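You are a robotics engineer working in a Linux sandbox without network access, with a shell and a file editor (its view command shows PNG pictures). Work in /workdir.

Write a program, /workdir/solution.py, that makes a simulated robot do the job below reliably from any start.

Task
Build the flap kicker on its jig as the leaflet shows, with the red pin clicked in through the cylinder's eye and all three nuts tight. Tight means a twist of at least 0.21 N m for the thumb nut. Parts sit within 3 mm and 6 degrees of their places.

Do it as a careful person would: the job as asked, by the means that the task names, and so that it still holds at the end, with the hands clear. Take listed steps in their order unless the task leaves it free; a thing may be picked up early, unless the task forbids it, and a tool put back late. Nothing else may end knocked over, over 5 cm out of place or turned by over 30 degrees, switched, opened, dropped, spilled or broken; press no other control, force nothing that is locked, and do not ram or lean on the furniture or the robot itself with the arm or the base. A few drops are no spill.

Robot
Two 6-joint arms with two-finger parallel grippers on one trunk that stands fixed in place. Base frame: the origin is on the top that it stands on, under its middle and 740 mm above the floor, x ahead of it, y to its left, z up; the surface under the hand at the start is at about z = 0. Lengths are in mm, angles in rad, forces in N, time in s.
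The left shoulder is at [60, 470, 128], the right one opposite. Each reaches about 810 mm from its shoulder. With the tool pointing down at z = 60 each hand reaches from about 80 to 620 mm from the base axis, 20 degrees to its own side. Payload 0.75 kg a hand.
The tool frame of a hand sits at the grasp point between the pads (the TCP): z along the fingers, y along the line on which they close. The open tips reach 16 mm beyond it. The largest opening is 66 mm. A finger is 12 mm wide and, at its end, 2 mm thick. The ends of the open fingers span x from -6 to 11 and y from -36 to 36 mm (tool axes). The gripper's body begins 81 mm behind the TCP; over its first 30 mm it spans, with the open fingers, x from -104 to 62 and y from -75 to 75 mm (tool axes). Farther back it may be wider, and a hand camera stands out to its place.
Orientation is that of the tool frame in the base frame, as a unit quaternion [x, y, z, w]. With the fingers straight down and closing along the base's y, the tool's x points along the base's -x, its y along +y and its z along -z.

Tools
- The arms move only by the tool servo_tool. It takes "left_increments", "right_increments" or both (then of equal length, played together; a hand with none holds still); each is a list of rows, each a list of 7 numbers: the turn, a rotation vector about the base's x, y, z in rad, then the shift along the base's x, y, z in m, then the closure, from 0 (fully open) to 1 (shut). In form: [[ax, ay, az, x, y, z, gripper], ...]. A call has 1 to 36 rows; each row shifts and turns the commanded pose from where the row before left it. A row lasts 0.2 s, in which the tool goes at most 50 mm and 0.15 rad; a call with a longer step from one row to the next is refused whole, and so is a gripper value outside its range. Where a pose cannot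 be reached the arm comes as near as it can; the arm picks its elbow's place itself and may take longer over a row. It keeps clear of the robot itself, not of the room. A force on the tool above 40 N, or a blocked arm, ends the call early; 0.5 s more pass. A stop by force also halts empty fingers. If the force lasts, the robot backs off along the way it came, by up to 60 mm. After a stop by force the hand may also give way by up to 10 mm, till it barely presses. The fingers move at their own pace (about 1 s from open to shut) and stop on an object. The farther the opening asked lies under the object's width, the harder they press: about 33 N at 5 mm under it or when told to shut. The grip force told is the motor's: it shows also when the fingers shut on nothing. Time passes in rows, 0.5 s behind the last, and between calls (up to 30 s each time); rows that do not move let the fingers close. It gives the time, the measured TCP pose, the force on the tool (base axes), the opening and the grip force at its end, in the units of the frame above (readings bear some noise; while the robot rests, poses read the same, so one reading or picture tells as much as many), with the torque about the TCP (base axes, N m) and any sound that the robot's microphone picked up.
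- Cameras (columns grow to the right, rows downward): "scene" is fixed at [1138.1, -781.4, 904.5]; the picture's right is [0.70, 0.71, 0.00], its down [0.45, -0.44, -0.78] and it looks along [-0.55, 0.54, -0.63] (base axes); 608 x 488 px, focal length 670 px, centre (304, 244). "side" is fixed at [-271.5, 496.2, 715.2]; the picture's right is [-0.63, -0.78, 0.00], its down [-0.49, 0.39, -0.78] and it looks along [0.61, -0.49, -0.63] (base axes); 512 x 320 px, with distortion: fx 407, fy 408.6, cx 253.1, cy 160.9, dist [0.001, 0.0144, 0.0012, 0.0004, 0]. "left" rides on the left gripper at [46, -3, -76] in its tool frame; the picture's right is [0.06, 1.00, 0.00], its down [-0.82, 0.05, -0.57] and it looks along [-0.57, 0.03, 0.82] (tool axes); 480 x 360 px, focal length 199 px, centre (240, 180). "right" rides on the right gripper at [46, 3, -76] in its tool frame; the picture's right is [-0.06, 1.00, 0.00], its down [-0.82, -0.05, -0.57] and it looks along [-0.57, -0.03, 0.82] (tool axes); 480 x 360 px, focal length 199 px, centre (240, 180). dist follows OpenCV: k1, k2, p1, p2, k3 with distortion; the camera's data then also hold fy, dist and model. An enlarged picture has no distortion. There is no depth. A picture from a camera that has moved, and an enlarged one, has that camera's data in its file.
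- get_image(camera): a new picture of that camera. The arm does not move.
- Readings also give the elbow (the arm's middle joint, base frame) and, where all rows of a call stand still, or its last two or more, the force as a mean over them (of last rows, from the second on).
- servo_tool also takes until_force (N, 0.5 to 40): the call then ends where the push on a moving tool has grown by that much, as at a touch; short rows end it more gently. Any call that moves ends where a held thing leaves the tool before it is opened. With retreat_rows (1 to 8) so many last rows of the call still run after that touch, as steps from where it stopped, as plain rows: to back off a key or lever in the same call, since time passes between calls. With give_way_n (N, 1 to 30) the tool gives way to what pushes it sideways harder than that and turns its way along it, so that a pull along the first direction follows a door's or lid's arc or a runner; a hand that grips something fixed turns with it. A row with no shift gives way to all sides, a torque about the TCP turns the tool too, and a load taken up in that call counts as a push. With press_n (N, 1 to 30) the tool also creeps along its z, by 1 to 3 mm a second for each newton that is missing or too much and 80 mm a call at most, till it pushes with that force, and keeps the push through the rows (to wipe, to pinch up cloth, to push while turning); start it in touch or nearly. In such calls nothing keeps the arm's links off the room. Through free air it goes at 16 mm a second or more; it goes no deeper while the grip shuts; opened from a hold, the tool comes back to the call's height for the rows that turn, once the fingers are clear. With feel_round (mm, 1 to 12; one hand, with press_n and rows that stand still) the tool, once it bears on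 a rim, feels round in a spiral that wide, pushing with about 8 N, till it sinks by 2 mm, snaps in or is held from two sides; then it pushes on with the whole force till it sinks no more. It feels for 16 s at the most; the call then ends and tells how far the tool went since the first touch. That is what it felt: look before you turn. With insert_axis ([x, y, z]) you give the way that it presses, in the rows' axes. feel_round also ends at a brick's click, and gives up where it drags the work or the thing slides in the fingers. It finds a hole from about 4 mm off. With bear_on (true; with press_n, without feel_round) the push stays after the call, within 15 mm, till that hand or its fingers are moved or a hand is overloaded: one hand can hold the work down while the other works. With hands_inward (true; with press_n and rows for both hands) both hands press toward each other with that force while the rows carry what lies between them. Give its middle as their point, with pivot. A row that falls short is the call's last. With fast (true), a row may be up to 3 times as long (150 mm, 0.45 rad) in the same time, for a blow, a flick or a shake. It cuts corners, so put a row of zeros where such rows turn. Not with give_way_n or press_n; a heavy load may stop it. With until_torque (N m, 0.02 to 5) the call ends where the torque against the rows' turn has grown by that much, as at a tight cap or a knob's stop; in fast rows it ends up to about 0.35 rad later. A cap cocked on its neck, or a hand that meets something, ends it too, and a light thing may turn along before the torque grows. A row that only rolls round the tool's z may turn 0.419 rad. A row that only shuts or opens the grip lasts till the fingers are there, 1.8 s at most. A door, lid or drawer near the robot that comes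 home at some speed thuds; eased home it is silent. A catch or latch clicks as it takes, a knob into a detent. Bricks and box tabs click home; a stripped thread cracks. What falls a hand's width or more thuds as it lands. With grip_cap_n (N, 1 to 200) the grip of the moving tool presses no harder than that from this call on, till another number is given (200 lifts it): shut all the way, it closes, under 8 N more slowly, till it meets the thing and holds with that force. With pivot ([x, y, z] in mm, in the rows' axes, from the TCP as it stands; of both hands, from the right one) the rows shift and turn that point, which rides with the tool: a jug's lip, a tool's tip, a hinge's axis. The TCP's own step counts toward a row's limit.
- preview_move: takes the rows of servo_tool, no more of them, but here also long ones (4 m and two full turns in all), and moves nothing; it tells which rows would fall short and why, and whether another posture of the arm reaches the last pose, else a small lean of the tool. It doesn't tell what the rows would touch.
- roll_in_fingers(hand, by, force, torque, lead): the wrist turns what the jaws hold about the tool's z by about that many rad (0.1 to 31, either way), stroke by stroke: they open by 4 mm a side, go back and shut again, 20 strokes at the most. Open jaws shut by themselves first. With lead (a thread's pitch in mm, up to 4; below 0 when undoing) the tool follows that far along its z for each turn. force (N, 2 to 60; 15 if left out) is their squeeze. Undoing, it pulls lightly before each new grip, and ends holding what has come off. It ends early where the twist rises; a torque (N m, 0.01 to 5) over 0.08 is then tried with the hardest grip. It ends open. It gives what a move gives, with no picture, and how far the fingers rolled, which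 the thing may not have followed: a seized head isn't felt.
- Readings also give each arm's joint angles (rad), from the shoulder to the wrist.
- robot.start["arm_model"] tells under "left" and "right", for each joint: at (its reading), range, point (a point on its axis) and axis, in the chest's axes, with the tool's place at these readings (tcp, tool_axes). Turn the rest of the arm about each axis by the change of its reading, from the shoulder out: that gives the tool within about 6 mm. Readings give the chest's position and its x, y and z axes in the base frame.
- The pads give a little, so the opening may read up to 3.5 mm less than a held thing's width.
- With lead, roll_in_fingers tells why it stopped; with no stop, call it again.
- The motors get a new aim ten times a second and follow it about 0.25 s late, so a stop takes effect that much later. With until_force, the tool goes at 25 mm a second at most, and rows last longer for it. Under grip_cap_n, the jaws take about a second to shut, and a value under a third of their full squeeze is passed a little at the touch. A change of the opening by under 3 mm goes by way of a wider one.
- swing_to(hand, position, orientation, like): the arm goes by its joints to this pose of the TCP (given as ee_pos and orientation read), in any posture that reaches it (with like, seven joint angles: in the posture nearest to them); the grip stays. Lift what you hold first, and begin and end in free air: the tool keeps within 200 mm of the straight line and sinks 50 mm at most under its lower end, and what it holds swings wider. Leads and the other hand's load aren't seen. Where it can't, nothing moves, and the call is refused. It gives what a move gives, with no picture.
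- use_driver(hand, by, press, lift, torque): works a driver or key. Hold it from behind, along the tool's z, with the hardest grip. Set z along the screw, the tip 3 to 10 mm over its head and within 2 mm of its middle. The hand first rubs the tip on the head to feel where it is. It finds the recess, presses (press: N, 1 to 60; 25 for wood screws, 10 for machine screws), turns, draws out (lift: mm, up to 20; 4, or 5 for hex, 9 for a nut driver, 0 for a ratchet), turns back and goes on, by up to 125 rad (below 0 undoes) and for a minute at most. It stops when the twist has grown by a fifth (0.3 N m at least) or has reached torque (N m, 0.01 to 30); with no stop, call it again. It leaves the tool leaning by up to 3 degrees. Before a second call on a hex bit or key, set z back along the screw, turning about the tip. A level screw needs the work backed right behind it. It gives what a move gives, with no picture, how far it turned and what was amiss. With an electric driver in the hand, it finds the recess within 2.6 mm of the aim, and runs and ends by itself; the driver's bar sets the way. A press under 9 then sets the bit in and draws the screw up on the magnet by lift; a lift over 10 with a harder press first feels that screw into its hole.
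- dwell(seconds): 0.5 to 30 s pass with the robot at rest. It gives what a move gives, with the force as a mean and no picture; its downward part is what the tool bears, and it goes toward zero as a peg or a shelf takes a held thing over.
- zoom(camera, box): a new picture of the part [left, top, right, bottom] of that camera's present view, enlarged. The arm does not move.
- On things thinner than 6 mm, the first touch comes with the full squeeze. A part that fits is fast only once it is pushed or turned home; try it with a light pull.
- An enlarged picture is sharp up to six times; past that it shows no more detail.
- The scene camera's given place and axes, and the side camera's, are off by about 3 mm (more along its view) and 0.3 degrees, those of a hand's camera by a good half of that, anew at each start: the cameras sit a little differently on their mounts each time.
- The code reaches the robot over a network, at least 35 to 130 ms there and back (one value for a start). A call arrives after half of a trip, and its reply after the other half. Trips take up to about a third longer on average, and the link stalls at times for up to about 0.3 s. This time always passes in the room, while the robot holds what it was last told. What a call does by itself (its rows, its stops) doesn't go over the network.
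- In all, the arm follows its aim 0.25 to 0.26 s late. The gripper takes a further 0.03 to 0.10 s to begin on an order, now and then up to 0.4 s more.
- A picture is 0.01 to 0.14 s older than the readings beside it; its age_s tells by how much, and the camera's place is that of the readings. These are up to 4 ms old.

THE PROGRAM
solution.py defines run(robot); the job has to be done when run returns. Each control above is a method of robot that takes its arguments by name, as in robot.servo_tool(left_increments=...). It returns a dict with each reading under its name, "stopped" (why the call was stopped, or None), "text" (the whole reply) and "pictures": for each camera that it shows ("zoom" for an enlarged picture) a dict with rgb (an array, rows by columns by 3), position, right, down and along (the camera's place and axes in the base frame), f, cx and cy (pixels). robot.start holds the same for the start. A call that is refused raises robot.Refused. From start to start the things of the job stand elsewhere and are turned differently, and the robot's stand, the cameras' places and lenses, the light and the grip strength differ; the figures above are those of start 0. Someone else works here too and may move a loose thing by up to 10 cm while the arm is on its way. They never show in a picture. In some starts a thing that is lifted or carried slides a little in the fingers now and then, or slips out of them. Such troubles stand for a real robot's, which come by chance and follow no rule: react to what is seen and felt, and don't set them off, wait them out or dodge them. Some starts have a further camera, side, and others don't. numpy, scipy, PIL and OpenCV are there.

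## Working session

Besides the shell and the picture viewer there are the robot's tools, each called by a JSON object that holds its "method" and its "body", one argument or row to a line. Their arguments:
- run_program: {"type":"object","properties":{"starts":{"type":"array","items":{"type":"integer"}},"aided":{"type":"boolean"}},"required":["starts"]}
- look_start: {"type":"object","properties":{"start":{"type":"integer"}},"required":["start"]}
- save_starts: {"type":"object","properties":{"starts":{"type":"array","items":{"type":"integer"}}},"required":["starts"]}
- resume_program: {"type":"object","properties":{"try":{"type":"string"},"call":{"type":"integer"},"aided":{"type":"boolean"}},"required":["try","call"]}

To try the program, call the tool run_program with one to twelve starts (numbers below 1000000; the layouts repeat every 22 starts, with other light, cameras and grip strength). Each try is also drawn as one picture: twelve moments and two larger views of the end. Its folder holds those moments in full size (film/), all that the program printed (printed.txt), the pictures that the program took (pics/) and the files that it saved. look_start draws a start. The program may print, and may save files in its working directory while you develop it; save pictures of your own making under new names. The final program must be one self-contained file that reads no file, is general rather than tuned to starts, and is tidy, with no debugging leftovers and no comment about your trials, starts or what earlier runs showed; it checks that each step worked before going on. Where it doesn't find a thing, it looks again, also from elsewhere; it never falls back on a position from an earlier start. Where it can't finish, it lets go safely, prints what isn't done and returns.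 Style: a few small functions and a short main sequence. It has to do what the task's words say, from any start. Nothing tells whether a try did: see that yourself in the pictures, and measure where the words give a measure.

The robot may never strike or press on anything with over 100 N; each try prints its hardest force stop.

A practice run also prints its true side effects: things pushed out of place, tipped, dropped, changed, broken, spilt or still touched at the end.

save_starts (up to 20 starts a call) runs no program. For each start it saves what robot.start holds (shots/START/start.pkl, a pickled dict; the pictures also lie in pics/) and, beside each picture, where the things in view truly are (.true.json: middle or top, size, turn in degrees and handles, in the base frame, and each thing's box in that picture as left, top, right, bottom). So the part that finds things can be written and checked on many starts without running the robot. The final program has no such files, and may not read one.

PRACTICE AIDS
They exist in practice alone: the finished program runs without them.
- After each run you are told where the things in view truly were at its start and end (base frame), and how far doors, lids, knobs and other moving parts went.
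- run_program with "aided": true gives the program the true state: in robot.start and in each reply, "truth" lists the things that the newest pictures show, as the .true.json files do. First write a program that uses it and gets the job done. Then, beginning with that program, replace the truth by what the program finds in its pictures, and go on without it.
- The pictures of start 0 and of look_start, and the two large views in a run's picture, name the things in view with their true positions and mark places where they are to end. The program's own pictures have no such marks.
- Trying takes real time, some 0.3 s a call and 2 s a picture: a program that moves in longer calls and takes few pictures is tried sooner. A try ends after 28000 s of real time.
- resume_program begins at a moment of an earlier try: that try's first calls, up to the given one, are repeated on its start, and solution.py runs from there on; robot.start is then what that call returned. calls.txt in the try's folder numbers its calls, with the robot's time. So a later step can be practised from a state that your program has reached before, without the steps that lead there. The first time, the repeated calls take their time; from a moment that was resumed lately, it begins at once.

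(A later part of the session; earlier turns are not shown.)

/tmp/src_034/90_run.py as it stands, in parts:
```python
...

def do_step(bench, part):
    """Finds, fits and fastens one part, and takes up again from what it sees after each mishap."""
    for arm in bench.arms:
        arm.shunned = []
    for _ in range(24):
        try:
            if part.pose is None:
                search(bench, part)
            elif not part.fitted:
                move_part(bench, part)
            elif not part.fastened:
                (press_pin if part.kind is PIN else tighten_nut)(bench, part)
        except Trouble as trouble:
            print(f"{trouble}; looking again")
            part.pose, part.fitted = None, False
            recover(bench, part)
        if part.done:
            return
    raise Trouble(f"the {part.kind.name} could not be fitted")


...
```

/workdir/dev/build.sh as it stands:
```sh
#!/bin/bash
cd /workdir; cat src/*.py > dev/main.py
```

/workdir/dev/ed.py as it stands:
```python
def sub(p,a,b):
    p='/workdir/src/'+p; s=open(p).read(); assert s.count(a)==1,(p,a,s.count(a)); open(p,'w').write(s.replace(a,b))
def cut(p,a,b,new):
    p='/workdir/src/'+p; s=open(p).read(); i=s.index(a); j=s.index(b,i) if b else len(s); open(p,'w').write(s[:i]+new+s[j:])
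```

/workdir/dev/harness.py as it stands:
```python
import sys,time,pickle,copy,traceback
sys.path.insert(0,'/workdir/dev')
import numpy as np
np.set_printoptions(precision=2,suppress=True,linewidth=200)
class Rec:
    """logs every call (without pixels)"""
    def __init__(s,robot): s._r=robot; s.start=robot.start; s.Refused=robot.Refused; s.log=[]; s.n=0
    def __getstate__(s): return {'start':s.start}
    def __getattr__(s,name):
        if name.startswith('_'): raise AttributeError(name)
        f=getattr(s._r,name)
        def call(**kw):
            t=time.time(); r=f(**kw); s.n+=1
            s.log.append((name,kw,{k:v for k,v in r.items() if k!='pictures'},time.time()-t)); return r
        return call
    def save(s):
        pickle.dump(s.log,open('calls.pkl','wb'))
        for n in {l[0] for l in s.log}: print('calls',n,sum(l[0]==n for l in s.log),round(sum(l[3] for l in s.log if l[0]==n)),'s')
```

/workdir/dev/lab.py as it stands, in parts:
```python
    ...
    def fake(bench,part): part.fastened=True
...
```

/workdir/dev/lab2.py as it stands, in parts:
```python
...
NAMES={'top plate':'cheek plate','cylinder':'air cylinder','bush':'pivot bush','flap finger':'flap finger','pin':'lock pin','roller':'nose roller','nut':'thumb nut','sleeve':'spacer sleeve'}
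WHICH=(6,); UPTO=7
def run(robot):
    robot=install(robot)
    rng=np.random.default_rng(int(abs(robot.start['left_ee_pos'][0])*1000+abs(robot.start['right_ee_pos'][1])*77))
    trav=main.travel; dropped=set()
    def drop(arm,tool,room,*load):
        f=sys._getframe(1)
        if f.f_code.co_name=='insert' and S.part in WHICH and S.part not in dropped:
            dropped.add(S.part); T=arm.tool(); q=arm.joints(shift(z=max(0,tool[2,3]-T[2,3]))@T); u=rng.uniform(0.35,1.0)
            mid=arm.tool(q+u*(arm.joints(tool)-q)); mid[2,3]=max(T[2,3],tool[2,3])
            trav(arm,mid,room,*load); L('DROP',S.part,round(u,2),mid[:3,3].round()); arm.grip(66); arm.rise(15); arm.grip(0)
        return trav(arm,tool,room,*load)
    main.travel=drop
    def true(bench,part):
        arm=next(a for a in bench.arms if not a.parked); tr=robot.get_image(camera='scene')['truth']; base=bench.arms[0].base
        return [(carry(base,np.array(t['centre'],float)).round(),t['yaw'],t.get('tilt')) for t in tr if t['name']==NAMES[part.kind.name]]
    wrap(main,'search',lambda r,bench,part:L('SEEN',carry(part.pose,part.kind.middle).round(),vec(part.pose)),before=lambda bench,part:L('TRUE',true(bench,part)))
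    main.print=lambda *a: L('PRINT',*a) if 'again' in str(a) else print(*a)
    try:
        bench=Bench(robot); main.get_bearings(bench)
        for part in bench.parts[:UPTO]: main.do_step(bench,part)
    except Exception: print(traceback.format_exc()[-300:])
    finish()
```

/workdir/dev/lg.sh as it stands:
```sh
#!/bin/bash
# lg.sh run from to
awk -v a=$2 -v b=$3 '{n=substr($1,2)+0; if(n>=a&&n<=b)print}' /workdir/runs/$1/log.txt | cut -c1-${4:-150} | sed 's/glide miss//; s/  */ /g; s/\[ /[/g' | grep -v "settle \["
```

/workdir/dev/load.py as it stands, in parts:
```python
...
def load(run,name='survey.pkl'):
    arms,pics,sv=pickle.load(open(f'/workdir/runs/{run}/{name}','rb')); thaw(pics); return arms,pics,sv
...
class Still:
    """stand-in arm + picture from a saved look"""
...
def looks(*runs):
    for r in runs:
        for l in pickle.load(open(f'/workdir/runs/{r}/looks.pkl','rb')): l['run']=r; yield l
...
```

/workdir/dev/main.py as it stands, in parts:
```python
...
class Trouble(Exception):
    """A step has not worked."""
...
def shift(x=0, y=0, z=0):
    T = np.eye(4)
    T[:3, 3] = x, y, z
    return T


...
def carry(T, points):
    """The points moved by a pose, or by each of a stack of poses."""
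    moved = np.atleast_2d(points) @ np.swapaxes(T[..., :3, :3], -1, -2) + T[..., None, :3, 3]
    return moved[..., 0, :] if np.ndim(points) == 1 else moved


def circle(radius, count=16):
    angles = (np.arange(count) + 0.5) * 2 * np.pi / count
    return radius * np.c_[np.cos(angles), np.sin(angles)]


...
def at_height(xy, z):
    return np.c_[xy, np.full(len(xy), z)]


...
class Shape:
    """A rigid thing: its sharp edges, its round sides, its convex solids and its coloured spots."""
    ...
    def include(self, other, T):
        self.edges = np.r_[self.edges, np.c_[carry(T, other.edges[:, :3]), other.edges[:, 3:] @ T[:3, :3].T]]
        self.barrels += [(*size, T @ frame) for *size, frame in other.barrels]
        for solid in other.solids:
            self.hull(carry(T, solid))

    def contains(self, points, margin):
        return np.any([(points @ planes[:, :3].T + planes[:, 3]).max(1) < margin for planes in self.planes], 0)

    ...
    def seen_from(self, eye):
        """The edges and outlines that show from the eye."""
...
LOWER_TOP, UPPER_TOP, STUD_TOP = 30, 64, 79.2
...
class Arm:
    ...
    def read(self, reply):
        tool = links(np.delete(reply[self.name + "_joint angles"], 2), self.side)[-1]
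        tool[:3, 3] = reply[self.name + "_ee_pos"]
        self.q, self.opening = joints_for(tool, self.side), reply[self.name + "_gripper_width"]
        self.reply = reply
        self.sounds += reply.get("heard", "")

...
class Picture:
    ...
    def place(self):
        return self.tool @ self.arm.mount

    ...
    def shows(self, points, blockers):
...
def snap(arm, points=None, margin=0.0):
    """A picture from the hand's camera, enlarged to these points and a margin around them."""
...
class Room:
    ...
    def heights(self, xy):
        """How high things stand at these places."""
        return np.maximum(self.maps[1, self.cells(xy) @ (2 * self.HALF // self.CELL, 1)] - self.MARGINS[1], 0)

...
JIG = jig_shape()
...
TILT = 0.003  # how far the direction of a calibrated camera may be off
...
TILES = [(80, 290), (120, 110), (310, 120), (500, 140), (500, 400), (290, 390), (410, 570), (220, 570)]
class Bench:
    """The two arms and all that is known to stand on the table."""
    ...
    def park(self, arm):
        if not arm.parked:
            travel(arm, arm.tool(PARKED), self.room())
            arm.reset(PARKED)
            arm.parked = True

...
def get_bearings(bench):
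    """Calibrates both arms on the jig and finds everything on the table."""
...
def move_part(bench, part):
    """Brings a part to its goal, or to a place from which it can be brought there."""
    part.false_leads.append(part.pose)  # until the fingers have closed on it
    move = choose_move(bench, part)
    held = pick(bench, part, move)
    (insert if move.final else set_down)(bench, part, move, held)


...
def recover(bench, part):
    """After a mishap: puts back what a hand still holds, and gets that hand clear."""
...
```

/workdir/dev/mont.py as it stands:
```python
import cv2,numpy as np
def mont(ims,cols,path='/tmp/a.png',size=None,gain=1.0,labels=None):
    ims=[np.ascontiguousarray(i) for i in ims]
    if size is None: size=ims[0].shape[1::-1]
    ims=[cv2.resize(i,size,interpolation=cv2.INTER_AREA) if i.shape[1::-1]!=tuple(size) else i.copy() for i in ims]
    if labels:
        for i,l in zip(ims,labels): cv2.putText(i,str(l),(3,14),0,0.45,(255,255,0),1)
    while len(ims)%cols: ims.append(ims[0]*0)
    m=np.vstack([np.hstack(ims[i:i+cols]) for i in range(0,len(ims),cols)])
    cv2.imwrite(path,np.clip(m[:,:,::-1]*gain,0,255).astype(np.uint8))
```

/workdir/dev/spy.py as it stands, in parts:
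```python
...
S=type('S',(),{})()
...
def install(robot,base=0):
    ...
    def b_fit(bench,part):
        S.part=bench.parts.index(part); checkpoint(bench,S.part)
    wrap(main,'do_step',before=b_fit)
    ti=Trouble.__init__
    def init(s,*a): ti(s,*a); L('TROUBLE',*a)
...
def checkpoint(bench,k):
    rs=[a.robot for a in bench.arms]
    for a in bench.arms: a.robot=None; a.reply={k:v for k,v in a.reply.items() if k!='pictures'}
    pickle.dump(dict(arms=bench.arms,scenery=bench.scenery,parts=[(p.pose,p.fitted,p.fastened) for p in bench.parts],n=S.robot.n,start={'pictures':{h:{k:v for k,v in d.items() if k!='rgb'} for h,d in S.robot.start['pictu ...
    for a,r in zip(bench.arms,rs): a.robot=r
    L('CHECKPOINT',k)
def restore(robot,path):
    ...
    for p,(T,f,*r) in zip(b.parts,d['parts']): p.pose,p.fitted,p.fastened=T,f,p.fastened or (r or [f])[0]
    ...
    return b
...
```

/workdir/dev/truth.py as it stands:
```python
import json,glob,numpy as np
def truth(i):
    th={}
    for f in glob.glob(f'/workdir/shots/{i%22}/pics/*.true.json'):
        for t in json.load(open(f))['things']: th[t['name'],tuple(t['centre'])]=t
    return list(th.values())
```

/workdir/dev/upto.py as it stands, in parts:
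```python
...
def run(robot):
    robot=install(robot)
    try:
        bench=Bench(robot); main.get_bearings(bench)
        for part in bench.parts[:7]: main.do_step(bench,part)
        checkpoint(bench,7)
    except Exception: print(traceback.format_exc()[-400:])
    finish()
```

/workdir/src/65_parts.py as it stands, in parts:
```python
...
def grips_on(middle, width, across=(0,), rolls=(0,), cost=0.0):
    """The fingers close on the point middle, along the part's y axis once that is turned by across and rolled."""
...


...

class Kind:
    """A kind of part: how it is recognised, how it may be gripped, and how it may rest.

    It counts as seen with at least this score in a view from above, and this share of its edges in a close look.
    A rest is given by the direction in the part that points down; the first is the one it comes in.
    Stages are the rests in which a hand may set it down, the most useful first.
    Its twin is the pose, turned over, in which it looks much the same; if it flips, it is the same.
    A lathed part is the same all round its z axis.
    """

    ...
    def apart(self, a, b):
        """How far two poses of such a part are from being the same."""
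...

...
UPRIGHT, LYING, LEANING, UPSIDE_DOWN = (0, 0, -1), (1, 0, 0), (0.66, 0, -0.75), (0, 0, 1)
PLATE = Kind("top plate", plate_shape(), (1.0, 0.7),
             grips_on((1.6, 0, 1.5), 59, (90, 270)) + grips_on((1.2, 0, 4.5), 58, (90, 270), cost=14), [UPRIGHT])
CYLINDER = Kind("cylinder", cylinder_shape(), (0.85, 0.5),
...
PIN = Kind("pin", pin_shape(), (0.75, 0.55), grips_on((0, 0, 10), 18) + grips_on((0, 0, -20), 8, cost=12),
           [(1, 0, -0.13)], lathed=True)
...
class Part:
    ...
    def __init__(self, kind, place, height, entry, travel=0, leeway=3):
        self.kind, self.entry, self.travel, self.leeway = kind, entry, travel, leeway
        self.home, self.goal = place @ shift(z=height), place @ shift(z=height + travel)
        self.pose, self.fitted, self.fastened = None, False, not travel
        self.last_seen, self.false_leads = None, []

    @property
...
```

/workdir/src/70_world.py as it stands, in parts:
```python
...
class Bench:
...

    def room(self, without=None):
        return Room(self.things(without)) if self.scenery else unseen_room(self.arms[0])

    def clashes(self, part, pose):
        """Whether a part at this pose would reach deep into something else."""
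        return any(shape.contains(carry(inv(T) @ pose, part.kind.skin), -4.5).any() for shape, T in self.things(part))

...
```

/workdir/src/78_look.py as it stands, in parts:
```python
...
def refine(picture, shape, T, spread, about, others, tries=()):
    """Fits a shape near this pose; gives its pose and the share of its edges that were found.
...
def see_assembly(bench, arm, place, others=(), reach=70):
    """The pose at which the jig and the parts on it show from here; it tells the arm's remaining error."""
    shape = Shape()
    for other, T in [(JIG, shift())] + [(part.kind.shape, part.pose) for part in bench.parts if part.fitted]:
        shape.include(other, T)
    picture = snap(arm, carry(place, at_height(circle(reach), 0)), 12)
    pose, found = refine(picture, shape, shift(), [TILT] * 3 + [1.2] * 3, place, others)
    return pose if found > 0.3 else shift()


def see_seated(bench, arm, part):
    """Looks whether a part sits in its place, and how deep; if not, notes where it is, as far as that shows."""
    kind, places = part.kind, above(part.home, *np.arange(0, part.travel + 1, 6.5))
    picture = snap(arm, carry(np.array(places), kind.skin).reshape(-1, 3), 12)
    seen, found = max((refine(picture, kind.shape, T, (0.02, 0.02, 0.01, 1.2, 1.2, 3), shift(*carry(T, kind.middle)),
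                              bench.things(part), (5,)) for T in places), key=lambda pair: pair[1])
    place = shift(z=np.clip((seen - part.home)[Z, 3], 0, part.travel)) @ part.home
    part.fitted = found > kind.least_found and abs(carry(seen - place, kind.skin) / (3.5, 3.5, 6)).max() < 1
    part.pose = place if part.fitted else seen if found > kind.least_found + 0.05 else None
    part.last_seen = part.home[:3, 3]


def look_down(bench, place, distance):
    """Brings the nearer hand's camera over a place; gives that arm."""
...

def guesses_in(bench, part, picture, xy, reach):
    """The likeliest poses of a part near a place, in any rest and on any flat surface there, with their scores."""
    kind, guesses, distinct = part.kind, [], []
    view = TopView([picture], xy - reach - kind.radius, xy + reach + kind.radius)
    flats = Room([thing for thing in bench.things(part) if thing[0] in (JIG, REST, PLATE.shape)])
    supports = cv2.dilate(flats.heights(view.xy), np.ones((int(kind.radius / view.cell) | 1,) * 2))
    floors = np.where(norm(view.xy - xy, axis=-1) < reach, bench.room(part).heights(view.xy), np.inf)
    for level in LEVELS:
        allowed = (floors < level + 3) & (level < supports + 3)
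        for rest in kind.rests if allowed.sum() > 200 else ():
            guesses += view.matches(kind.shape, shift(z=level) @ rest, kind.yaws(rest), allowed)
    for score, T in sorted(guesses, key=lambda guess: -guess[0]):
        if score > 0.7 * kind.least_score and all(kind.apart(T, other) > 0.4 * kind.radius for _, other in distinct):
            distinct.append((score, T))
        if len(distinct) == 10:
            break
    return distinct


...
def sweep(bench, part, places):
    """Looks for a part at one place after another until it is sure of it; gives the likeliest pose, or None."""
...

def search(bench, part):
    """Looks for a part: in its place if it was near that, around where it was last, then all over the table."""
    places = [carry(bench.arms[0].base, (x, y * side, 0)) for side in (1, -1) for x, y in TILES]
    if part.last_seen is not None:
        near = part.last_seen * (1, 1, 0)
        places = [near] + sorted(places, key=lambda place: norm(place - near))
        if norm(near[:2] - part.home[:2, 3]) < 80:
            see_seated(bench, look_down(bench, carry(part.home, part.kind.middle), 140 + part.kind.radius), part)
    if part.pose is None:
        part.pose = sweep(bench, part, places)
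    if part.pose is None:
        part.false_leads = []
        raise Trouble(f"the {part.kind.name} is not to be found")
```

```bash
cd /workdir; grep -h "MOVE top plate" -A8 runs/037_*/log.txt runs/038_*/log.txt | grep "grip 0" | awk '{printf "%s ",$6}'; echo; python - <<'E'
exec(open('/workdir/dev/ed.py').read())
sub('65_parts.py','''class Kind:
''','''def plate_grips():
    """Grips across the plate's knee, or else across a leg; they are only as shallow as what lies under it demands."""
    places = [(1.5, 0, 58.5, 90, 0), (7, 16.5, 50.4, 67, 8), (6, -17, 51.6, 109.5, 8),
              (16, 37, 49, 67, 20), (13.5, -38, 50, 109.5, 20)]
    return [grip for x, y, width, heading, cost in places for z, extra in ((1.5, 0), (4.5, 14), (6.5, 30))
            for grip in grips_on((x, y, z), width, (heading, heading + 180), cost=cost + extra)]


class Kind:
''')
sub('65_parts.py','''(1.0, 0.7),
             grips_on((1.6, 0, 1.5), 59, (90, 270)) + grips_on((1.2, 0, 4.5), 58, (90, 270), cost=14), [UPRIGHT])''','''(1.0, 0.7), plate_grips(), [UPRIGHT])''')
sub('70_world.py','''        """Whether a part at this pose would reach deep into something else."""
''','''        """Whether a part at this pose would reach deep into something else, or is the jig's own lower plate."""
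        if part.kind is PLATE and PLATE.apart(pose, shift(z=LOWER_TOP - 8)) < 20:
            return True
''')
sub('70_world.py','''    def room(self, without=None):''','''    def assembly(self, without=None):
        """The jig and the parts that are fitted, as one shape."""
        shape = Shape()
        shape.include(JIG, shift())
        for part in self.parts:
            if part.fitted and part is not without:
                shape.include(part.kind.shape, part.pose)
        return shape

    def room(self, without=None):''')
sub('78_look.py','''    shape = Shape()
    for other, T in [(JIG, shift())] + [(part.kind.shape, part.pose) for part in bench.parts if part.fitted]:
        shape.include(other, T)
    picture = snap(arm, carry(place, at_height(circle(reach), 0)), 12)
    pose, found = refine(picture, shape, shift(), [TILT] * 3 + [1.2] * 3, place, others)
    return pose if found > 0.3 else shift()

''','''    picture = snap(arm, carry(place, at_height(circle(reach), 0)), 12)
    pose, found = refine(picture, bench.assembly(), shift(), [TILT] * 3 + [1.2] * 3, place, others)
    return pose if found > 0.3 else shift()


def shows_through(bench, part, pose, picture):
    """The share that still shows of the edges which a part at this pose would hide."""
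    beneath, edges = Shape(), bench.assembly(part).seen_from(picture.place[:3, 3])
    beneath.edges = edges[~picture.shows(edges[:, :3], [(part.kind.shape, pose)])]
    return refine(picture, beneath, shift(), [TILT] * 3 + [1.2] * 3, pose, ())[1]

''')
E
dev/build.sh; export OMP_NUM_THREADS=1; time python dev/t_pl3.py
cat > dev/t_thru.py <<'E'
exec(open('/workdir/dev/load.py').read())
import spy,glob
for d in sorted(glob.glob('/workdir/runs/03[78]_start*')):
    run=d.split('/')[-1]; b=spy.restore(None,d+'/ck6.pkl'); p=b.parts[6]; s=run+' '; k=0
    for l in looks(run):
        if l['part']==6 and l['who']=='<genexpr>' and k<8:
            pic=Still(l).picture(); k+=1
            s+=f"({l['out'][1]:.2f} {shows_through(b,p,l['out'][0],pic):.2f}) "
    print(s)
E
python dev/t_thru.py
```

```text
59.0 58.6 59.0 57.7 58.0 57.8 57.8 0.0 57.6 59.1 0.0 59.3 0.1 58.1 0.0 58.1 0.2 58.1 0.1 58.5 57.9 0.1 57.6 58.5 58.3 0.0 57.9 
start11 | r 10000 | l 15  => left w49 tilt 0 final True [ 0.  0. 56.]
start108 | r 21 | l 1037 ((9.0), ([ 55., 139.,  49.]), 46) => right w50 tilt 14 final True [ 0.  0. 56.]
start16 | r 17 | l 16  => right w58.5 tilt 12 final True [ 0.  0. 56.]
start71 | r 12 | l 10  => left w50.4 tilt 19 final True [ 0.  0. 56.]
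start74 | r 3 | l 3  => right w58.5 tilt 18 final True [ 0.  0. 56.]
start69 | r 11 | l 4  => left w51.6 tilt 6 final True [ 0.  0. 56.]
start0 | r 10002 | l 8  => left w58.5 tilt 22 final True [ 0.  0. 56.]
start106 | r 15 | l 13  => left w50.4 tilt 37 final True [ 0.  0. 56.]
037_start106 (0.99 0.09) 
037_start108 (0.98 0.11) 
037_start130 (0.99 0.11) 
037_start69 (0.98 0.14) 
037_start71 (0.91 0.18) 
037_start74 (0.97 0.18) 
038_start0 (0.45 0.89) (0.54 0.87) (0.93 0.14) 
038_start106 (0.72 0.96) 
038_start108 (0.47 0.70) (0.45 0.69) (0.35 0.73) (0.38 0.71) (0.51 0.68) (0.54 0.69) (0.36 0.72) (0.34 0.73) 
038_start11 (0.75 0.92) (0.76 0.90) (0.67 0.84) (0.49 0.86) (0.48 0.84) (0.59 0.84) (0.31 0.75) (0.32 0.75) 
038_start16 (0.53 0.87) (0.55 0.84) (0.65 0.87) (0.63 0.88) (0.66 0.89) (0.68 0.89) (0.65 0.88) (0.60 0.87) 
038_start69 (0.47 0.87) (0.95 0.11) 
038_start71 (0.42 0.90) (0.63 0.88) (0.97 0.09) 
038_start74 (0.44 0.67) (0.99 0.19) 
real	0m22.099s
user	0m21.640s
sys	0m0.301s
```

```bash
cd /workdir; export OMP_NUM_THREADS=1; cat > dev/t_thru2.py <<'E'
exec(open('/workdir/dev/load.py').read())
import spy,glob,collections
R=collections.defaultdict(list)
for d in sorted(glob.glob('/workdir/runs/037_start*'))+sorted(glob.glob('/workdir/runs/033_start*')):
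    run=d.split('/')[-1]
    for l in looks(run):
        if l['who']=='<genexpr>' and l['out'][1]>0.45:
            b=spy.restore(None,d+f"/ck{l['part']}.pkl"); p=b.parts[l['part']]
            R[p.kind.name].append((round(l['out'][1],2),round(shows_through(b,p,l['out'][0],Still(l).picture()),2)))
for k,v in R.items(): print(k,len(v),[(float(a),float(b)) for a,b in sorted(v,key=lambda x:-x[1])[:9]])
E
python dev/t_thru2.py
```

```text
Traceback (most recent call last):
  File "/workdir/dev/t_thru2.py", line 6, in <module>
    for l in looks(run):
             ~~~~~^^^^^
  File "<string>", line 74, in looks
FileNotFoundError: [Errno 2] No such file or directory: '/workdir/runs/033_start45/looks.pkl'
```

```bash
cd /workdir; export OMP_NUM_THREADS=1; ls runs/*/looks.pkl | tr '\n' ' '; df -h /workdir | tail -1; sed -i 's#/workdir/runs/033_start\*#/workdir/runs/035_start*#' dev/t_thru2.py; python dev/t_thru2.py
```

```text
runs/015_start0/looks.pkl runs/015_start2/looks.pkl runs/015_start3/looks.pkl runs/016_start3/looks.pkl runs/017_start3/looks.pkl runs/018_start3/looks.pkl runs/020_start0/looks.pkl runs/020_start2/looks.pkl runs/020_start3/looks.pkl runs/021_start2/looks.pkl runs/022_start2/looks.pkl runs/023_start11/looks.pkl runs/023_start4/looks.pkl runs/023_start6/looks.pkl runs/023_start7/looks.pkl runs/023_start9/looks.pkl runs/028_start34/looks.pkl runs/028_start35/looks.pkl runs/028_start39/looks.pkl runs/028_start41/looks.pkl runs/029_start36/looks.pkl runs/030_start34/looks.pkl runs/031_start34/looks.pkl runs/032_start24/looks.pkl runs/032_start25/looks.pkl runs/032_start27/looks.pkl runs/032_start30/looks.pkl runs/032_start31/looks.pkl runs/035_start20/looks.pkl runs/035_start42/looks.pkl runs/035_start62/looks.pkl runs/035_start64/looks.pkl runs/035_start84/looks.pkl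 runs/035_start86/looks.pkl runs/037_start106/looks.pkl runs/037_start108/looks.pkl runs/037_start130/looks.pkl runs/037_start69/looks.pkl runs/037_start71/looks.pkl runs/037_start74/looks.pkl runs/038_start0/looks.pkl runs/038_start106/looks.pkl runs/038_start108/looks.pkl runs/038_start11/looks.pkl runs/038_start16/looks.pkl runs/038_start69/looks.pkl runs/038_start71/looks.pkl runs/038_start74/looks.pkl /dev/vda        252G  7.9G   74G  10% /
bush 12 [(1.0, 0.54), (0.99, 0.53), (1.0, 0.47), (1.0, 0.42), (1.0, 0.4), (1.0, 0.4), (0.99, 0.4), (0.99, 0.35), (1.0, 0.34)]
sleeve 24 [(0.96, 0.89), (0.89, 0.82), (0.89, 0.82), (0.85, 0.81), (0.94, 0.79), (0.92, 0.79), (0.93, 0.78), (0.88, 0.72), (0.87, 0.66)]
roller 12 [(0.89, 0.4), (0.87, 0.4), (0.9, 0.35), (0.9, 0.35), (0.84, 0.35), (0.93, 0.34), (0.85, 0.32), (0.87, 0.31), (0.89, 0.3)]
flap finger 12 [(0.93, 0.56), (0.91, 0.5), (0.91, 0.48), (0.91, 0.47), (0.92, 0.47), (0.94, 0.46), (0.95, 0.45), (0.9, 0.43), (0.96, 0.28)]
cylinder 12 [(0.79, 0.47), (0.81, 0.47), (0.76, 0.41), (0.7, 0.39), (0.78, 0.37), (0.81, 0.36), (0.69, 0.34), (0.75, 0.31), (0.68, 0.3)]
top plate 11 [(0.91, 0.18), (0.97, 0.18), (0.99, 0.16), (0.98, 0.14), (1.0, 0.13), (0.98, 0.11), (0.99, 0.11), (0.97, 0.1), (0.97, 0.1)]
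pin 35 [(0.88, 0.56), (0.88, 0.56), (0.88, 0.56), (0.94, 0.29), (0.94, 0.29), (0.9, 0.29), (0.91, 0.29), (0.94, 0.23), (0.93, 0.23)]
nut 70 [(0.82, 0.69), (0.82, 0.68), (0.84, 0.62), (0.93, 0.61), (0.92, 0.6), (0.86, 0.58), (0.91, 0.58), (0.93, 0.57), (0.85, 0.57)]
```

```bash
cd /workdir; python - <<'E'
exec(open('/workdir/dev/ed.py').read())
sub('78_look.py','''    place = shift(z=np.clip((seen - part.home)[Z, 3], 0, part.travel)) @ part.home
''','''    if kind is PLATE and shows_through(bench, part, seen, picture) > 0.45:
        found = 0  # that was the lower plate, which has the same outline
    place = shift(z=np.clip((seen - part.home)[Z, 3], 0, part.travel)) @ part.home
''')
sub('78_look.py','''def guesses_in(''','''def inspect(bench, part):
    see_seated(bench, look_down(bench, carry(part.home, part.kind.middle), 140 + part.kind.radius), part)


def inspect_fitted(bench):
    """Looks whether a falling part has knocked others out of their places, as far as they lie open."""
    fitted = [part for part in bench.parts if part.fitted]
    for part in fitted if all(part.kind is not PLATE for part in fitted) else ():
        spots = carry(part.pose, part.kind.shape.spots)
        if np.mean(bench.room(part).heights(spots) > spots[:, Z].max()) < 0.3:
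            inspect(bench, part)


def guesses_in(''')
cut('78_look.py','def search(bench, part):',None,'''def search(bench, part):
    """Looks for a part: in its place if it was near that, around where it was last, then all over the table."""
    places = [carry(bench.arms[0].base, (x, y * side, 0)) for side in (1, -1) for x, y in TILES]
    near = places[0] if part.last_seen is None else part.last_seen * (1, 1, 0)
    if norm(near[:2] - part.home[:2, 3]) < 80:
        inspect(bench, part)
    if part.pose is None:
        part.pose = sweep(bench, part, [near] + sorted(places, key=lambda place: norm(place - near)))
    if part.pose is None:
        part.false_leads = []
        raise Trouble(f"the {part.kind.name} is not to be found")
    if JIG.contains(near[None], 30)[0] and not part.false_leads:
        inspect_fitted(bench)


''')
sub('65_parts.py','''        self.last_seen, self.false_leads = None, []
''','''        self.last_seen, self.false_leads, self.tries = None, [], 0
''')
cut('90_run.py','def do_step(bench, part):',None,'''MOST_TRIES = 30


def do_step(bench, part):
    """Finds, fits or fastens a part, whichever is due. After a mishap it has to be found anew."""
    try:
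        if part.pose is None:
            search(bench, part)
        elif not part.fitted:
            move_part(bench, part)
        else:
            (press_pin if part.kind is PIN else tighten_nut)(bench, part)
    except Trouble as trouble:
        print(f"{trouble}; looking again")
        part.pose, part.fitted = None, False
        recover(bench, part)


def build(bench):
    """Works on the first part in the leaflet's order that is not done, until all are."""
    while part := next((part for part in bench.parts if not part.done), None):
        if part.tries == MOST_TRIES:
            raise Trouble(f"the {part.kind.name} could not be fitted")
        if part.tries == 0:
            for arm in bench.arms:
                arm.shunned = []
        part.tries += 1
        do_step(bench, part)


def run(robot):
    bench = Bench(robot)
    try:
        get_bearings(bench)
        build(bench)
    except Trouble as trouble:
        print(f"Giving up: {trouble}")
    for arm in bench.arms:
        with suppress(Trouble):
            bench.park(arm)
    left = [part.kind.name for part in bench.parts if not part.done]
    print("Not done: " + ", ".join(left) if left else "The flap kicker is built.")
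''')
s=open('/workdir/dev/spy.py').read()
s=s.replace("        S.part=bench.parts.index(part); checkpoint(bench,S.part)\n","        S.part=bench.parts.index(part)\n        if part.tries<=1: checkpoint(bench,S.part)\n")
open('/workdir/dev/spy.py','w').write(s)
E
cat dev/resume.py; python --version; tail -c 200 src/78_look.py | cat -A | tail -5
```

```text
import sys; sys.path.insert(0,'/workdir/dev')
from spy import *
def run(robot):
    robot=install(robot)
    try:
        bench=restore(robot,'/workdir/runs/RUN/ckK.pkl')
        for part in bench.parts[FROM:TO]: main.do_step(bench,part)
    except Exception: print(traceback.format_exc()[-400:])
    finish()
Python 3.13.15
        raise Trouble(f"the {part.kind.name} is not to be found")$
    if JIG.contains(near[None], 30)[0] and not part.false_leads:$
        inspect_fitted(bench)$
$
$
```

```bash
cd /workdir; sed -i 's/JIG.contains(near\[None\], 30)/JIG.contains(near[None], 80)/' src/78_look.py; dev/build.sh; cat >> dev/spy.py <<'E'
def build_upto(bench,n,most=10):
    while part := next((p for p in bench.parts[:n] if not p.done), None):
        if part.tries==most: print('GIVE UP',part.kind.name); return
        if part.tries==0:
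            for arm in bench.arms: arm.shunned=[]
        part.tries+=1; main.do_step(bench,part)
E
sed -i 's/for part in bench.parts\[FROM:TO\]: main.do_step(bench,part)/build_upto(bench,TO)/' dev/resume.py
sed -i 's/for part in bench.parts\[:7\]: main.do_step(bench,part)/build_upto(bench,7)/' dev/upto.py
sed -i 's/for part in bench.parts\[:UPTO\]: main.do_step(bench,part)/build_upto(bench,UPTO)/' dev/lab2.py
sed -i 's/^WHICH=(6,); UPTO=7/WHICH=(3,4,5,6,7,8,9); UPTO=10/' dev/lab2.py
python - <<'E'
s=open('/workdir/dev/lab2.py').read()
s=s.replace("    main.travel=drop\n","    main.travel=drop\n    def fake(bench,part): part.fastened=True\n    main.tighten_nut=fake\n")
s=s.replace("u=rng.uniform(0.35,1.0)","u=rng.uniform(0.3,1.0)")
open('/workdir/dev/lab2.py','w').write(s)
E
cp dev/lab2.py solution.py; python -c "import solution"
```

```text
(no output)
```

{"method": "run_program", "body": {
  "starts": [108,106,11,16,2,7],
  "aided": true
}}

```text
start 108: the program ran to its end; ended at 1934 s after 973 calls; force stops 0; side effects: none; picture: runs/039_start108/film.png
truly, at the start (base frame, mm): spacer sleeve middle [176.0, -559.0, 13.0], turned 33.0 degrees; spacer sleeve middle [204.0, -175.0, 13.0], turned -12.0 degrees; pivot bush middle [397.0, -406.0, 20.0], turned 105.0 degrees; flap finger middle [349.0, -531.0, 13.0], turned 69.0 degrees; nose roller middle [258.0, -427.0, 12.0], turned -37.0 degrees; air cylinder middle [499.0, -518.0, 18.0], turned -11.0 degrees; cheek plate middle [296.0, 99.0, 22.0], turned -16.0 degrees; lock pin middle [148.0, 279.0, 7.0], turned 116.0 degrees; thumb nut middle [544.0, 133.0, 9.0], turned -87.0 degrees; thumb nut middle [350.0, 323.0, 9.0], turned -125.0 degrees; thumb nut middle [518.0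, 299.0, 9.0], turned 56.0 degrees; pin block middle [250.0, 235.0, 17.0], turned -90.0 degrees; leaflet middle [642.0, -144.0, 133.0], turned -82.0 degrees
truly, at the end (base frame, mm): spacer sleeve middle [288.0, -73.0, 43.0], turned 112.0 degrees; spacer sleeve middle [265.0, -178.0, 43.0], turned -132.0 degrees; pivot bush middle [307.0, -28.0, 43.0], turned 149.0 degrees; flap finger middle [255.0, -236.0, 43.0], turned -71.0 degrees; nose roller middle [301.0, -276.0, 42.0], turned -99.0 degrees; air cylinder middle [337.0, -157.0, 47.0], turned -28.0 degrees; cheek plate middle [282.0, -150.0, 60.0], turned -90.0 degrees; lock pin middle [268.0, -120.0, 49.0], turned 71.0 degrees; thumb nut middle [265.0, -178.0, 80.0], turned -78.0 degrees; thumb nut middle [287.0, -74.0, 80.0], turned -8.0 degrees; thumb nut middle [518.0, 299.0, 9.0], turned 56.0 degrees; plywood rest middle [297.0, 102.0, 9.0], turned -106.0 degrees; pin block middle [250.0, 235.0, 17.0], turned -90.0 degrees; leaflet middle [642.0, -144.0, 133.0], turned -82.0 degrees
calls 973 t 1933.8

start 106: the program ran to its end; ended at 2237 s after 1327 calls; force stops 0; side effects: none; picture: runs/039_start106/film.png
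truly, at the start (base frame, mm): spacer sleeve middle [127.0, -133.0, 13.0], turned -154.0 degrees; spacer sleeve middle [482.0, -482.0, 13.0], turned 9.0 degrees; pivot bush middle [193.0, -304.0, 20.0], turned -26.0 degrees; flap finger middle [259.0, -491.0, 13.0], turned -37.0 degrees; nose roller middle [455.0, -391.0, 12.0], turned -36.0 degrees; air cylinder middle [361.0, -422.0, 18.0], turned -80.0 degrees; cheek plate middle [302.0, 106.0, 22.0], turned 2.0 degrees; lock pin middle [429.0, 310.0, 7.0], turned -160.0 degrees; thumb nut middle [366.0, 323.0, 9.0], turned -2.0 degrees; thumb nut middle [545.0, 268.0, 9.0], turned 176.0 degrees; thumb nut middle [364.0, 202.0, 9.0], turned -95.0 degrees; plywood rest middle [302.0, 109.0, 9.0], turned -88.0 degrees; pin block middle [250.0, 235.0, 17.0], turned -90.0 degrees; leaflet middle [629.0, -202.0, 133.0], turned -88.0 degrees
truly, at the end (base frame, mm): spacer sleeve middle [265.0, -178.0, 43.0], turned -164.0 degrees; pivot bush middle [307.0, -28.0, 43.0], turned 34.0 degrees; flap finger middle [256.0, -235.0, 43.0], turned -71.0 degrees; nose roller middle [301.0, -275.0, 42.0], turned 54.0 degrees; air cylinder middle [336.0, -156.0, 47.0], turned -28.0 degrees; cheek plate middle [282.0, -150.0, 60.0], turned -90.0 degrees; lock pin middle [268.0, -120.0, 49.0], turned -130.0 degrees; thumb nut middle [366.0, 323.0, 9.0], turned -2.0 degrees; thumb nut middle [287.0, -74.0, 80.0], turned -159.0 degrees; thumb nut middle [265.0, -178.0, 80.0], turned 15.0 degrees; plywood rest middle [302.0, 109.0, 9.0], turned -88.0 degrees; pin block middle [250.0, 235.0, 17.0], turned -90.0 degrees; leaflet middle [629.0, -202.0, 133.0], turned -88.0 degrees
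calls 1327 t 2237.1

start 11: the program ran to its end; ended at 1419 s after 884 calls; force stops 0; side effects: none; picture: runs/039_start11/film.png
truly, at the start (base frame, mm): spacer sleeve middle [323.0, -182.0, 13.0], turned -21.0 degrees; spacer sleeve middle [301.0, -238.0, 13.0], turned -108.0 degrees; pivot bush middle [374.0, -283.0, 20.0], turned 17.0 degrees; flap finger middle [456.0, -15.0, 13.0], turned 3.0 degrees; nose roller middle [127.0, -118.0, 12.0], turned 6.0 degrees; air cylinder middle [190.0, -87.0, 18.0], turned 96.0 degrees; cheek plate middle [335.0, 312.0, 22.0], turned 0.0 degrees; lock pin middle [87.0, 199.0, 7.0], turned -2.0 degrees; thumb nut middle [214.0, 87.0, 9.0], turned 140.0 degrees; thumb nut middle [429.0, 410.0, 9.0], turned -66.0 degrees; thumb nut middle [487.0, 172.0, 9.0], turned -19.0 degrees; plywood rest middle [335.0, 315.0, 9.0], turned -90.0 degrees; pin block middle [250.0, 435.0, 17.0], turned -90.0 degrees; leaflet middle [652.0, 72.0, 133.0], turned -90.0 degrees
truly, at the end (base frame, mm): spacer sleeve middle [287.0, 126.0, 43.0], turned -35.0 degrees; spacer sleeve middle [265.0, 22.0, 43.0], turned -61.0 degrees; pivot bush middle [307.0, 172.0, 43.0], turned -29.0 degrees; flap finger middle [255.0, -36.0, 43.0], turned -70.0 degrees; nose roller middle [300.0, -77.0, 42.0], turned 11.0 degrees; air cylinder middle [337.0, 43.0, 47.0], turned -28.0 degrees; cheek plate middle [281.0, 50.0, 60.0], turned -90.0 degrees; lock pin middle [268.0, 80.0, 49.0], turned 160.0 degrees; thumb nut middle [265.0, 22.0, 80.0], turned 78.0 degrees; thumb nut middle [287.0, 126.0, 80.0], turned 119.0 degrees; thumb nut middle [487.0, 172.0, 9.0], turned -19.0 degrees; plywood rest middle [335.0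, 315.0, 9.0], turned -90.0 degrees; leaflet middle [652.0, 72.0, 133.0], turned -90.0 degrees
calls 884 t 1419.0

start 16: the program ran to its end; ended at 1984 s after 1127 calls; force stops 0; side effects: none; picture: runs/039_start16/film.png
truly, at the start (base frame, mm): spacer sleeve middle [302.0, -287.0, 13.0], turned 12.0 degrees; spacer sleeve middle [141.0, -116.0, 13.0], turned 109.0 degrees; pivot bush middle [314.0, -402.0, 20.0], turned -72.0 degrees; flap finger middle [429.0, -157.0, 13.0], turned -123.0 degrees; nose roller middle [251.0, -438.0, 12.0], turned -4.0 degrees; air cylinder middle [434.0, -304.0, 18.0], turned -121.0 degrees; cheek plate middle [298.0, 130.0, 22.0], turned -10.0 degrees; lock pin middle [364.0, 260.0, 7.0], turned -162.0 degrees; thumb nut middle [194.0, 359.0, 9.0], turned 43.0 degrees; thumb nut middle [469.0, 297.0, 9.0], turned 142.0 degrees; thumb nut middle [128.0, 251.0, 9.0], turned 142.0 degrees; plywood rest middle [299.0, 133.0, 9.0], turned -100.0 degrees; leaflet middle [623.0, -46.0, 133.0], turned -87.0 degrees; pin block middle [200.0, 285.0, 17.0], turned -90.0 degrees
truly, at the end (base frame, mm): spacer sleeve middle [238.0, -24.0, 43.0], turned -2.0 degrees; spacer sleeve middle [215.0, -128.0, 43.0], turned 146.0 degrees; pivot bush middle [257.0, 22.0, 43.0], turned -13.0 degrees; flap finger middle [205.0, -185.0, 43.0], turned -71.0 degrees; nose roller middle [250.0, -227.0, 42.0], turned -158.0 degrees; air cylinder middle [286.0, -106.0, 47.0], turned -28.0 degrees; cheek plate middle [232.0, -100.0, 60.0], turned -90.0 degrees; lock pin middle [218.0, -70.0, 49.0], turned -17.0 degrees; thumb nut middle [194.0, 359.0, 9.0], turned 43.0 degrees; thumb nut middle [400.0, 34.0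, 9.0], turned 114.0 degrees; thumb nut middle [237.0, -24.0, 80.0], turned 106.0 degrees; leaflet middle [623.0, -46.0, 133.0], turned -87.0 degrees; plywood rest middle [299.0, 133.0, 9.0], turned -100.0 degrees; pin block middle [200.0, 285.0, 17.0], turned -90.0 degrees
GIVE UP nut
calls 1127 t 1980.6

start 2: the program ran to its end; ended at 1167 s after 645 calls; force stops 1, the hardest at 41 N; side effects: none; picture: runs/039_start2/film.png
truly, at the start (base frame, mm): spacer sleeve middle [382.0, -291.0, 13.0], turned 121.0 degrees; spacer sleeve middle [196.0, -478.0, 13.0], turned -4.0 degrees; pivot bush middle [450.0, -157.0, 20.0], turned 83.0 degrees; flap finger middle [194.0, -257.0, 13.0], turned -8.0 degrees; nose roller middle [210.0, -104.0, 12.0], turned 32.0 degrees; air cylinder middle [367.0, -416.0, 18.0], turned -111.0 degrees; cheek plate middle [276.0, 221.0, 22.0], turned 2.0 degrees; lock pin middle [310.0, 414.0, 7.0], turned 3.0 degrees; thumb nut middle [85.0, 70.0, 9.0], turned 142.0 degrees; thumb nut middle [497.0, 384.0, 9.0], turned -30.0 degrees; thumb nut middle [524.0, 295.0, 9.0], turned -15.0 degrees; plywood rest middle [276.0, 224.0, 9.0], turned -88.0 degrees; pin block middle [250.0, 335.0, 17.0], turned -90.0 degrees; leaflet middle [629.0, 7.0, 133.0], turned -87.0 degrees
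truly, at the end (base frame, mm): spacer sleeve middle [265.0, -78.0, 43.0], turned 95.0 degrees; spacer sleeve middle [288.0, 25.0, 43.0], turned -48.0 degrees; pivot bush middle [307.0, 72.0, 43.0], turned 90.0 degrees; flap finger middle [255.0, -135.0, 43.0], turned -70.0 degrees; nose roller middle [301.0, -176.0, 42.0], turned -3.0 degrees; air cylinder middle [337.0, -57.0, 47.0], turned -28.0 degrees; cheek plate middle [236.0, 92.0, 16.0], turned 84.0 degrees; lock pin middle [310.0, 414.0, 7.0], turned 3.0 degrees; thumb nut middle [85.0, 70.0, 9.0], turned 142.0 degrees; thumb nut middle [497.0, 384.0, 9.0], turned -30.0 degrees; thumb nut middle [524.0, 295.0, 9.0], turned -15.0 degrees; plywood rest middle [276.0, 238.0, 9.0], turned -81.0 degrees; pin block middle [250.0, 335.0, 17.0], turned -90.0 degrees; leaflet middle [629.0, 7.0, 133.0], turned -87.0 degrees
GIVE UP top plate
calls 645 t 1167.2

start 7: the program ran to its end; ended at 3673 s after 1571 calls; force stops 0; side effects: none; picture: runs/039_start7/film.png
truly, at the start (base frame, mm): spacer sleeve middle [366.0, -357.0, 13.0], turned -29.0 degrees; spacer sleeve middle [197.0, -120.0, 13.0], turned 42.0 degrees; pivot bush middle [57.0, -263.0, 20.0], turned 104.0 degrees; flap finger middle [474.0, -246.0, 13.0], turned -10.0 degrees; nose roller middle [291.0, -240.0, 12.0], turned -53.0 degrees; air cylinder middle [452.0, -458.0, 18.0], turned -97.0 degrees; cheek plate middle [279.0, 199.0, 22.0], turned -6.0 degrees; lock pin middle [132.0, 335.0, 7.0], turned 37.0 degrees; thumb nut middle [211.0, 63.0, 9.0], turned 0.0 degrees; thumb nut middle [522.0, 339.0, 9.0], turned 18.0 degrees; thumb nut middle [330.0, 358.0, 9.0], turned -149.0 degrees; plywood rest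 middle [279.0, 202.0, 9.0], turned -96.0 degrees; leaflet middle [621.0, 59.0, 133.0], turned -87.0 degrees; pin block middle [250.0, 335.0, 17.0], turned -90.0 degrees
truly, at the end (base frame, mm): spacer sleeve middle [265.0, -77.0, 43.0], turned 0.0 degrees; spacer sleeve middle [288.0, 26.0, 43.0], turned 86.0 degrees; pivot bush middle [513.0, 26.0, 17.0], turned 5.0 degrees; flap finger middle [255.0, -135.0, 43.0], turned -71.0 degrees; nose roller middle [300.0, -177.0, 42.0], turned -25.0 degrees; air cylinder middle [337.0, -56.0, 47.0], turned -28.0 degrees; cheek plate middle [280.0, 51.0, 54.0], turned -35.0 degrees; lock pin middle [132.0, 335.0, 7.0], turned 37.0 degrees; thumb nut middle [211.0, 63.0, 9.0], turned 0.0 degrees; thumb nut middle [522.0, 339.0, 9.0], turned 18.0 degrees; thumb nut middle [330.0, 358.0, 9.0], turned -149.0 degrees
GIVE UP top plate
calls 1571 t 3672.5
```

```bash
cd /workdir; show(){ dev/lg.sh $1 $2 9999 200 | grep "DROP\|TRUE\|MOVE\|PRINT\|SEEN\|SEATED F" | grep -v "not in the fingers" | sed 's/array(//g; s/)//g; s/\. / /g; s/\.\]/]/g; s/\.,/,/g; s/ t[0-9]*\]/]/; s/; looking again//; s/PRINT //' | cut -c1-135; }; for s in 2 7; do echo == $s;  n=$(grep "CHECKPOINT 6" runs/039_start$s/log.txt | head -1| sed 's/\[//; s/ .*//'); show 039_start$s $n | head -50; done; echo == 16; n=$(grep "CHECKPOINT 9" runs/039_start16/log.txt | head -1| sed 's/\[//; s/ .*//'); show 039_start16 $n
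```

```text
== 2
[345] MOVE top plate left w 58.5 tilt 5 5 [23 244 18] [0 0 56] True
[354] the left arm was stopped: stopped in row 5 (left hand: the held thing left the tool; the commanded pose is now the measured one
[358] TRUE [([41, 265, 23], 3.0, 0]
[374] SEATED False 5.8
[374] SEEN [22 273 27] rot [-0.02 -0.03 92.72] xyz [23.74 245.91 18.6 ]
[374] MOVE cylinder right w 26 tilt 1 0 [13 28 35] [13 30 29] True
[429] MOVE top plate left w 58.5 tilt 5 5 [24 246 19] [0 0 56] True
[439] DROP 6 0.34 [30 158 112]
[448] TRUE [([2, 145, 17], 86.0, 0]
[452] SEATED False None
[470] SEEN [-16 155 19] rot [-0.03 -0.06 176.7 ] xyz [11.27 153.19 10.93]
[470] MOVE top plate left w 50 tilt 10 10 [11 153 11] [0 0 56] True
[483] the top plate has slid too far in the fingers
[500] TRUE [([3, 142, 17], 86.0, 0]
[516] SEEN [-16 150 21] rot [-0.94 0.46 176.19] xyz [11.9 148.19 13.29]
[516] MOVE top plate left w 50 tilt 15 15 [12 148 13] [0 0 56] True
[528] the top plate has slid too far in the fingers
[544] TRUE [([-1, 132, 16], 84.0, 0]
[560] SEEN [-19 140 19] rot [-0.02 -0.04 174.08] xyz [8 137.55 11.44]
[560] MOVE top plate right w 50 tilt 20 20 [8 138 11] [0 0 56] True
[568] the right arm was stopped: stopped in row 36 (right hand: the force on the tool passed its limit at 41 N (the readings are from a
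[578] TRUE [([0, 134, 16], 84.0, 0]
[588] SEATED False None
[596] SEEN [-18 143 19] rot [-0.01 -0.02 174.58] xyz [9.22 140.26 11.46]
[597] TRUE [([110, 196, 18], 67.0, 90]
[601] SEATED False None
[624] SEEN [92 205 16] rot [-114.6 23.34 114.65] xyz [110.29 197.17 16.36]
[624] MOVE bush left w 34 tilt 38 55 [110 197 16] [52 122 23] True
== 7
[966] MOVE top plate left w 58.5 tilt 5 5 [20 222 18] [0 0 56] True
[976] DROP 6 0.69 [24 59 112]
[985] TRUE [([26, 99, 54], -35.0, 70]
[989] SEATED False None
[1046] the top plate is not to be found
[1050] TRUE [([26, 99, 54], -35.0, 70]
[1054] SEATED False None
[1111] the top plate is not to be found
[1115] TRUE [([26, 99, 54], -35.0, 70]
[1119] SEATED False None
[1178] the top plate is not to be found
[1182] TRUE [([26, 99, 54], -35.0, 70]
[1186] SEATED False None
[1244] the top plate is not to be found
[1248] TRUE [([26, 99, 54], -35.0, 70]
[1252] SEATED False None
[1309] the top plate is not to be found
[1313] TRUE [([26, 99, 54], -35.0, 70]
[1317] SEATED False None
[1374] the top plate is not to be found
[1378] TRUE [([26, 99, 54], -35.0, 70]
[1382] SEATED False None
[1437] the top plate is not to be found
[1441] TRUE [([26, 99, 54], -35.0, 70]
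[1445] SEATED False None
[1503] the top plate is not to be found
[1507] TRUE [([26, 99, 54], -35.0, 70]
[1511] SEATED False None
[1568] the top plate is not to be found
== 16
[913] MOVE nut left w 29.4 tilt 20 20 [263 397 0] [10 -28 72] True
[921] DROP 9 0.56 [195 133 121]
[966] SEATED False None
[967] TRUE [([-19, 462, 8], 43.0, 0, ([189, 138, 9], 114.0, 0, ([26, 79, 80], 106.0, 0]
[971] SEATED False None
[995] SEEN [33 29 45] rot [16.76 95.04 -15.43] xyz [23.1 33.27 46.65]
[995] no hand can bring the nut to its place
[999] TRUE [([-19, 462, 8], 43.0, 0, ([189, 138, 9], 114.0, 0, ([26, 79, 80], 106.0, 0]
[1001] SEATED False None
[1021] SEEN [152 -39 16] rot [0.15 -178.16 14.07] xyz [151.8 -37.01 26.44]
[1021] no hand can bring the nut to its place
[1025] TRUE [([-19, 462, 8], 43.0, 0, ([189, 138, 9], 114.0, 0, ([26, 79, 80], 106.0, 0]
[1027] SEATED False None
[1062] SEEN [26 102 27] rot [-124.33 37.44 109.27] xyz [35.54 97.15 29.05]
[1062] no hand can bring the nut to its place
[1066] TRUE [([-19, 462, 8], 43.0, 0, ([189, 138, 9], 114.0, 0, ([26, 79, 80], 106.0, 0]
[1070] SEATED False None
[1099] SEEN [8 -64 44] rot [-16.2 84.87 17.46] xyz [-2.02 -67.75 42.8 ]
[1099] no hand can bring the nut to its place
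[1103] TRUE [([-19, 462, 8], 43.0, 0, ([189, 138, 9], 114.0, 0, ([26, 79, 80], 106.0, 0]
[1105] SEATED False None
[1127] SEEN [146 -44 36] rot [-5.59 29.93 45.4 ] xyz [141.45 -46.91 26.9 ]
```

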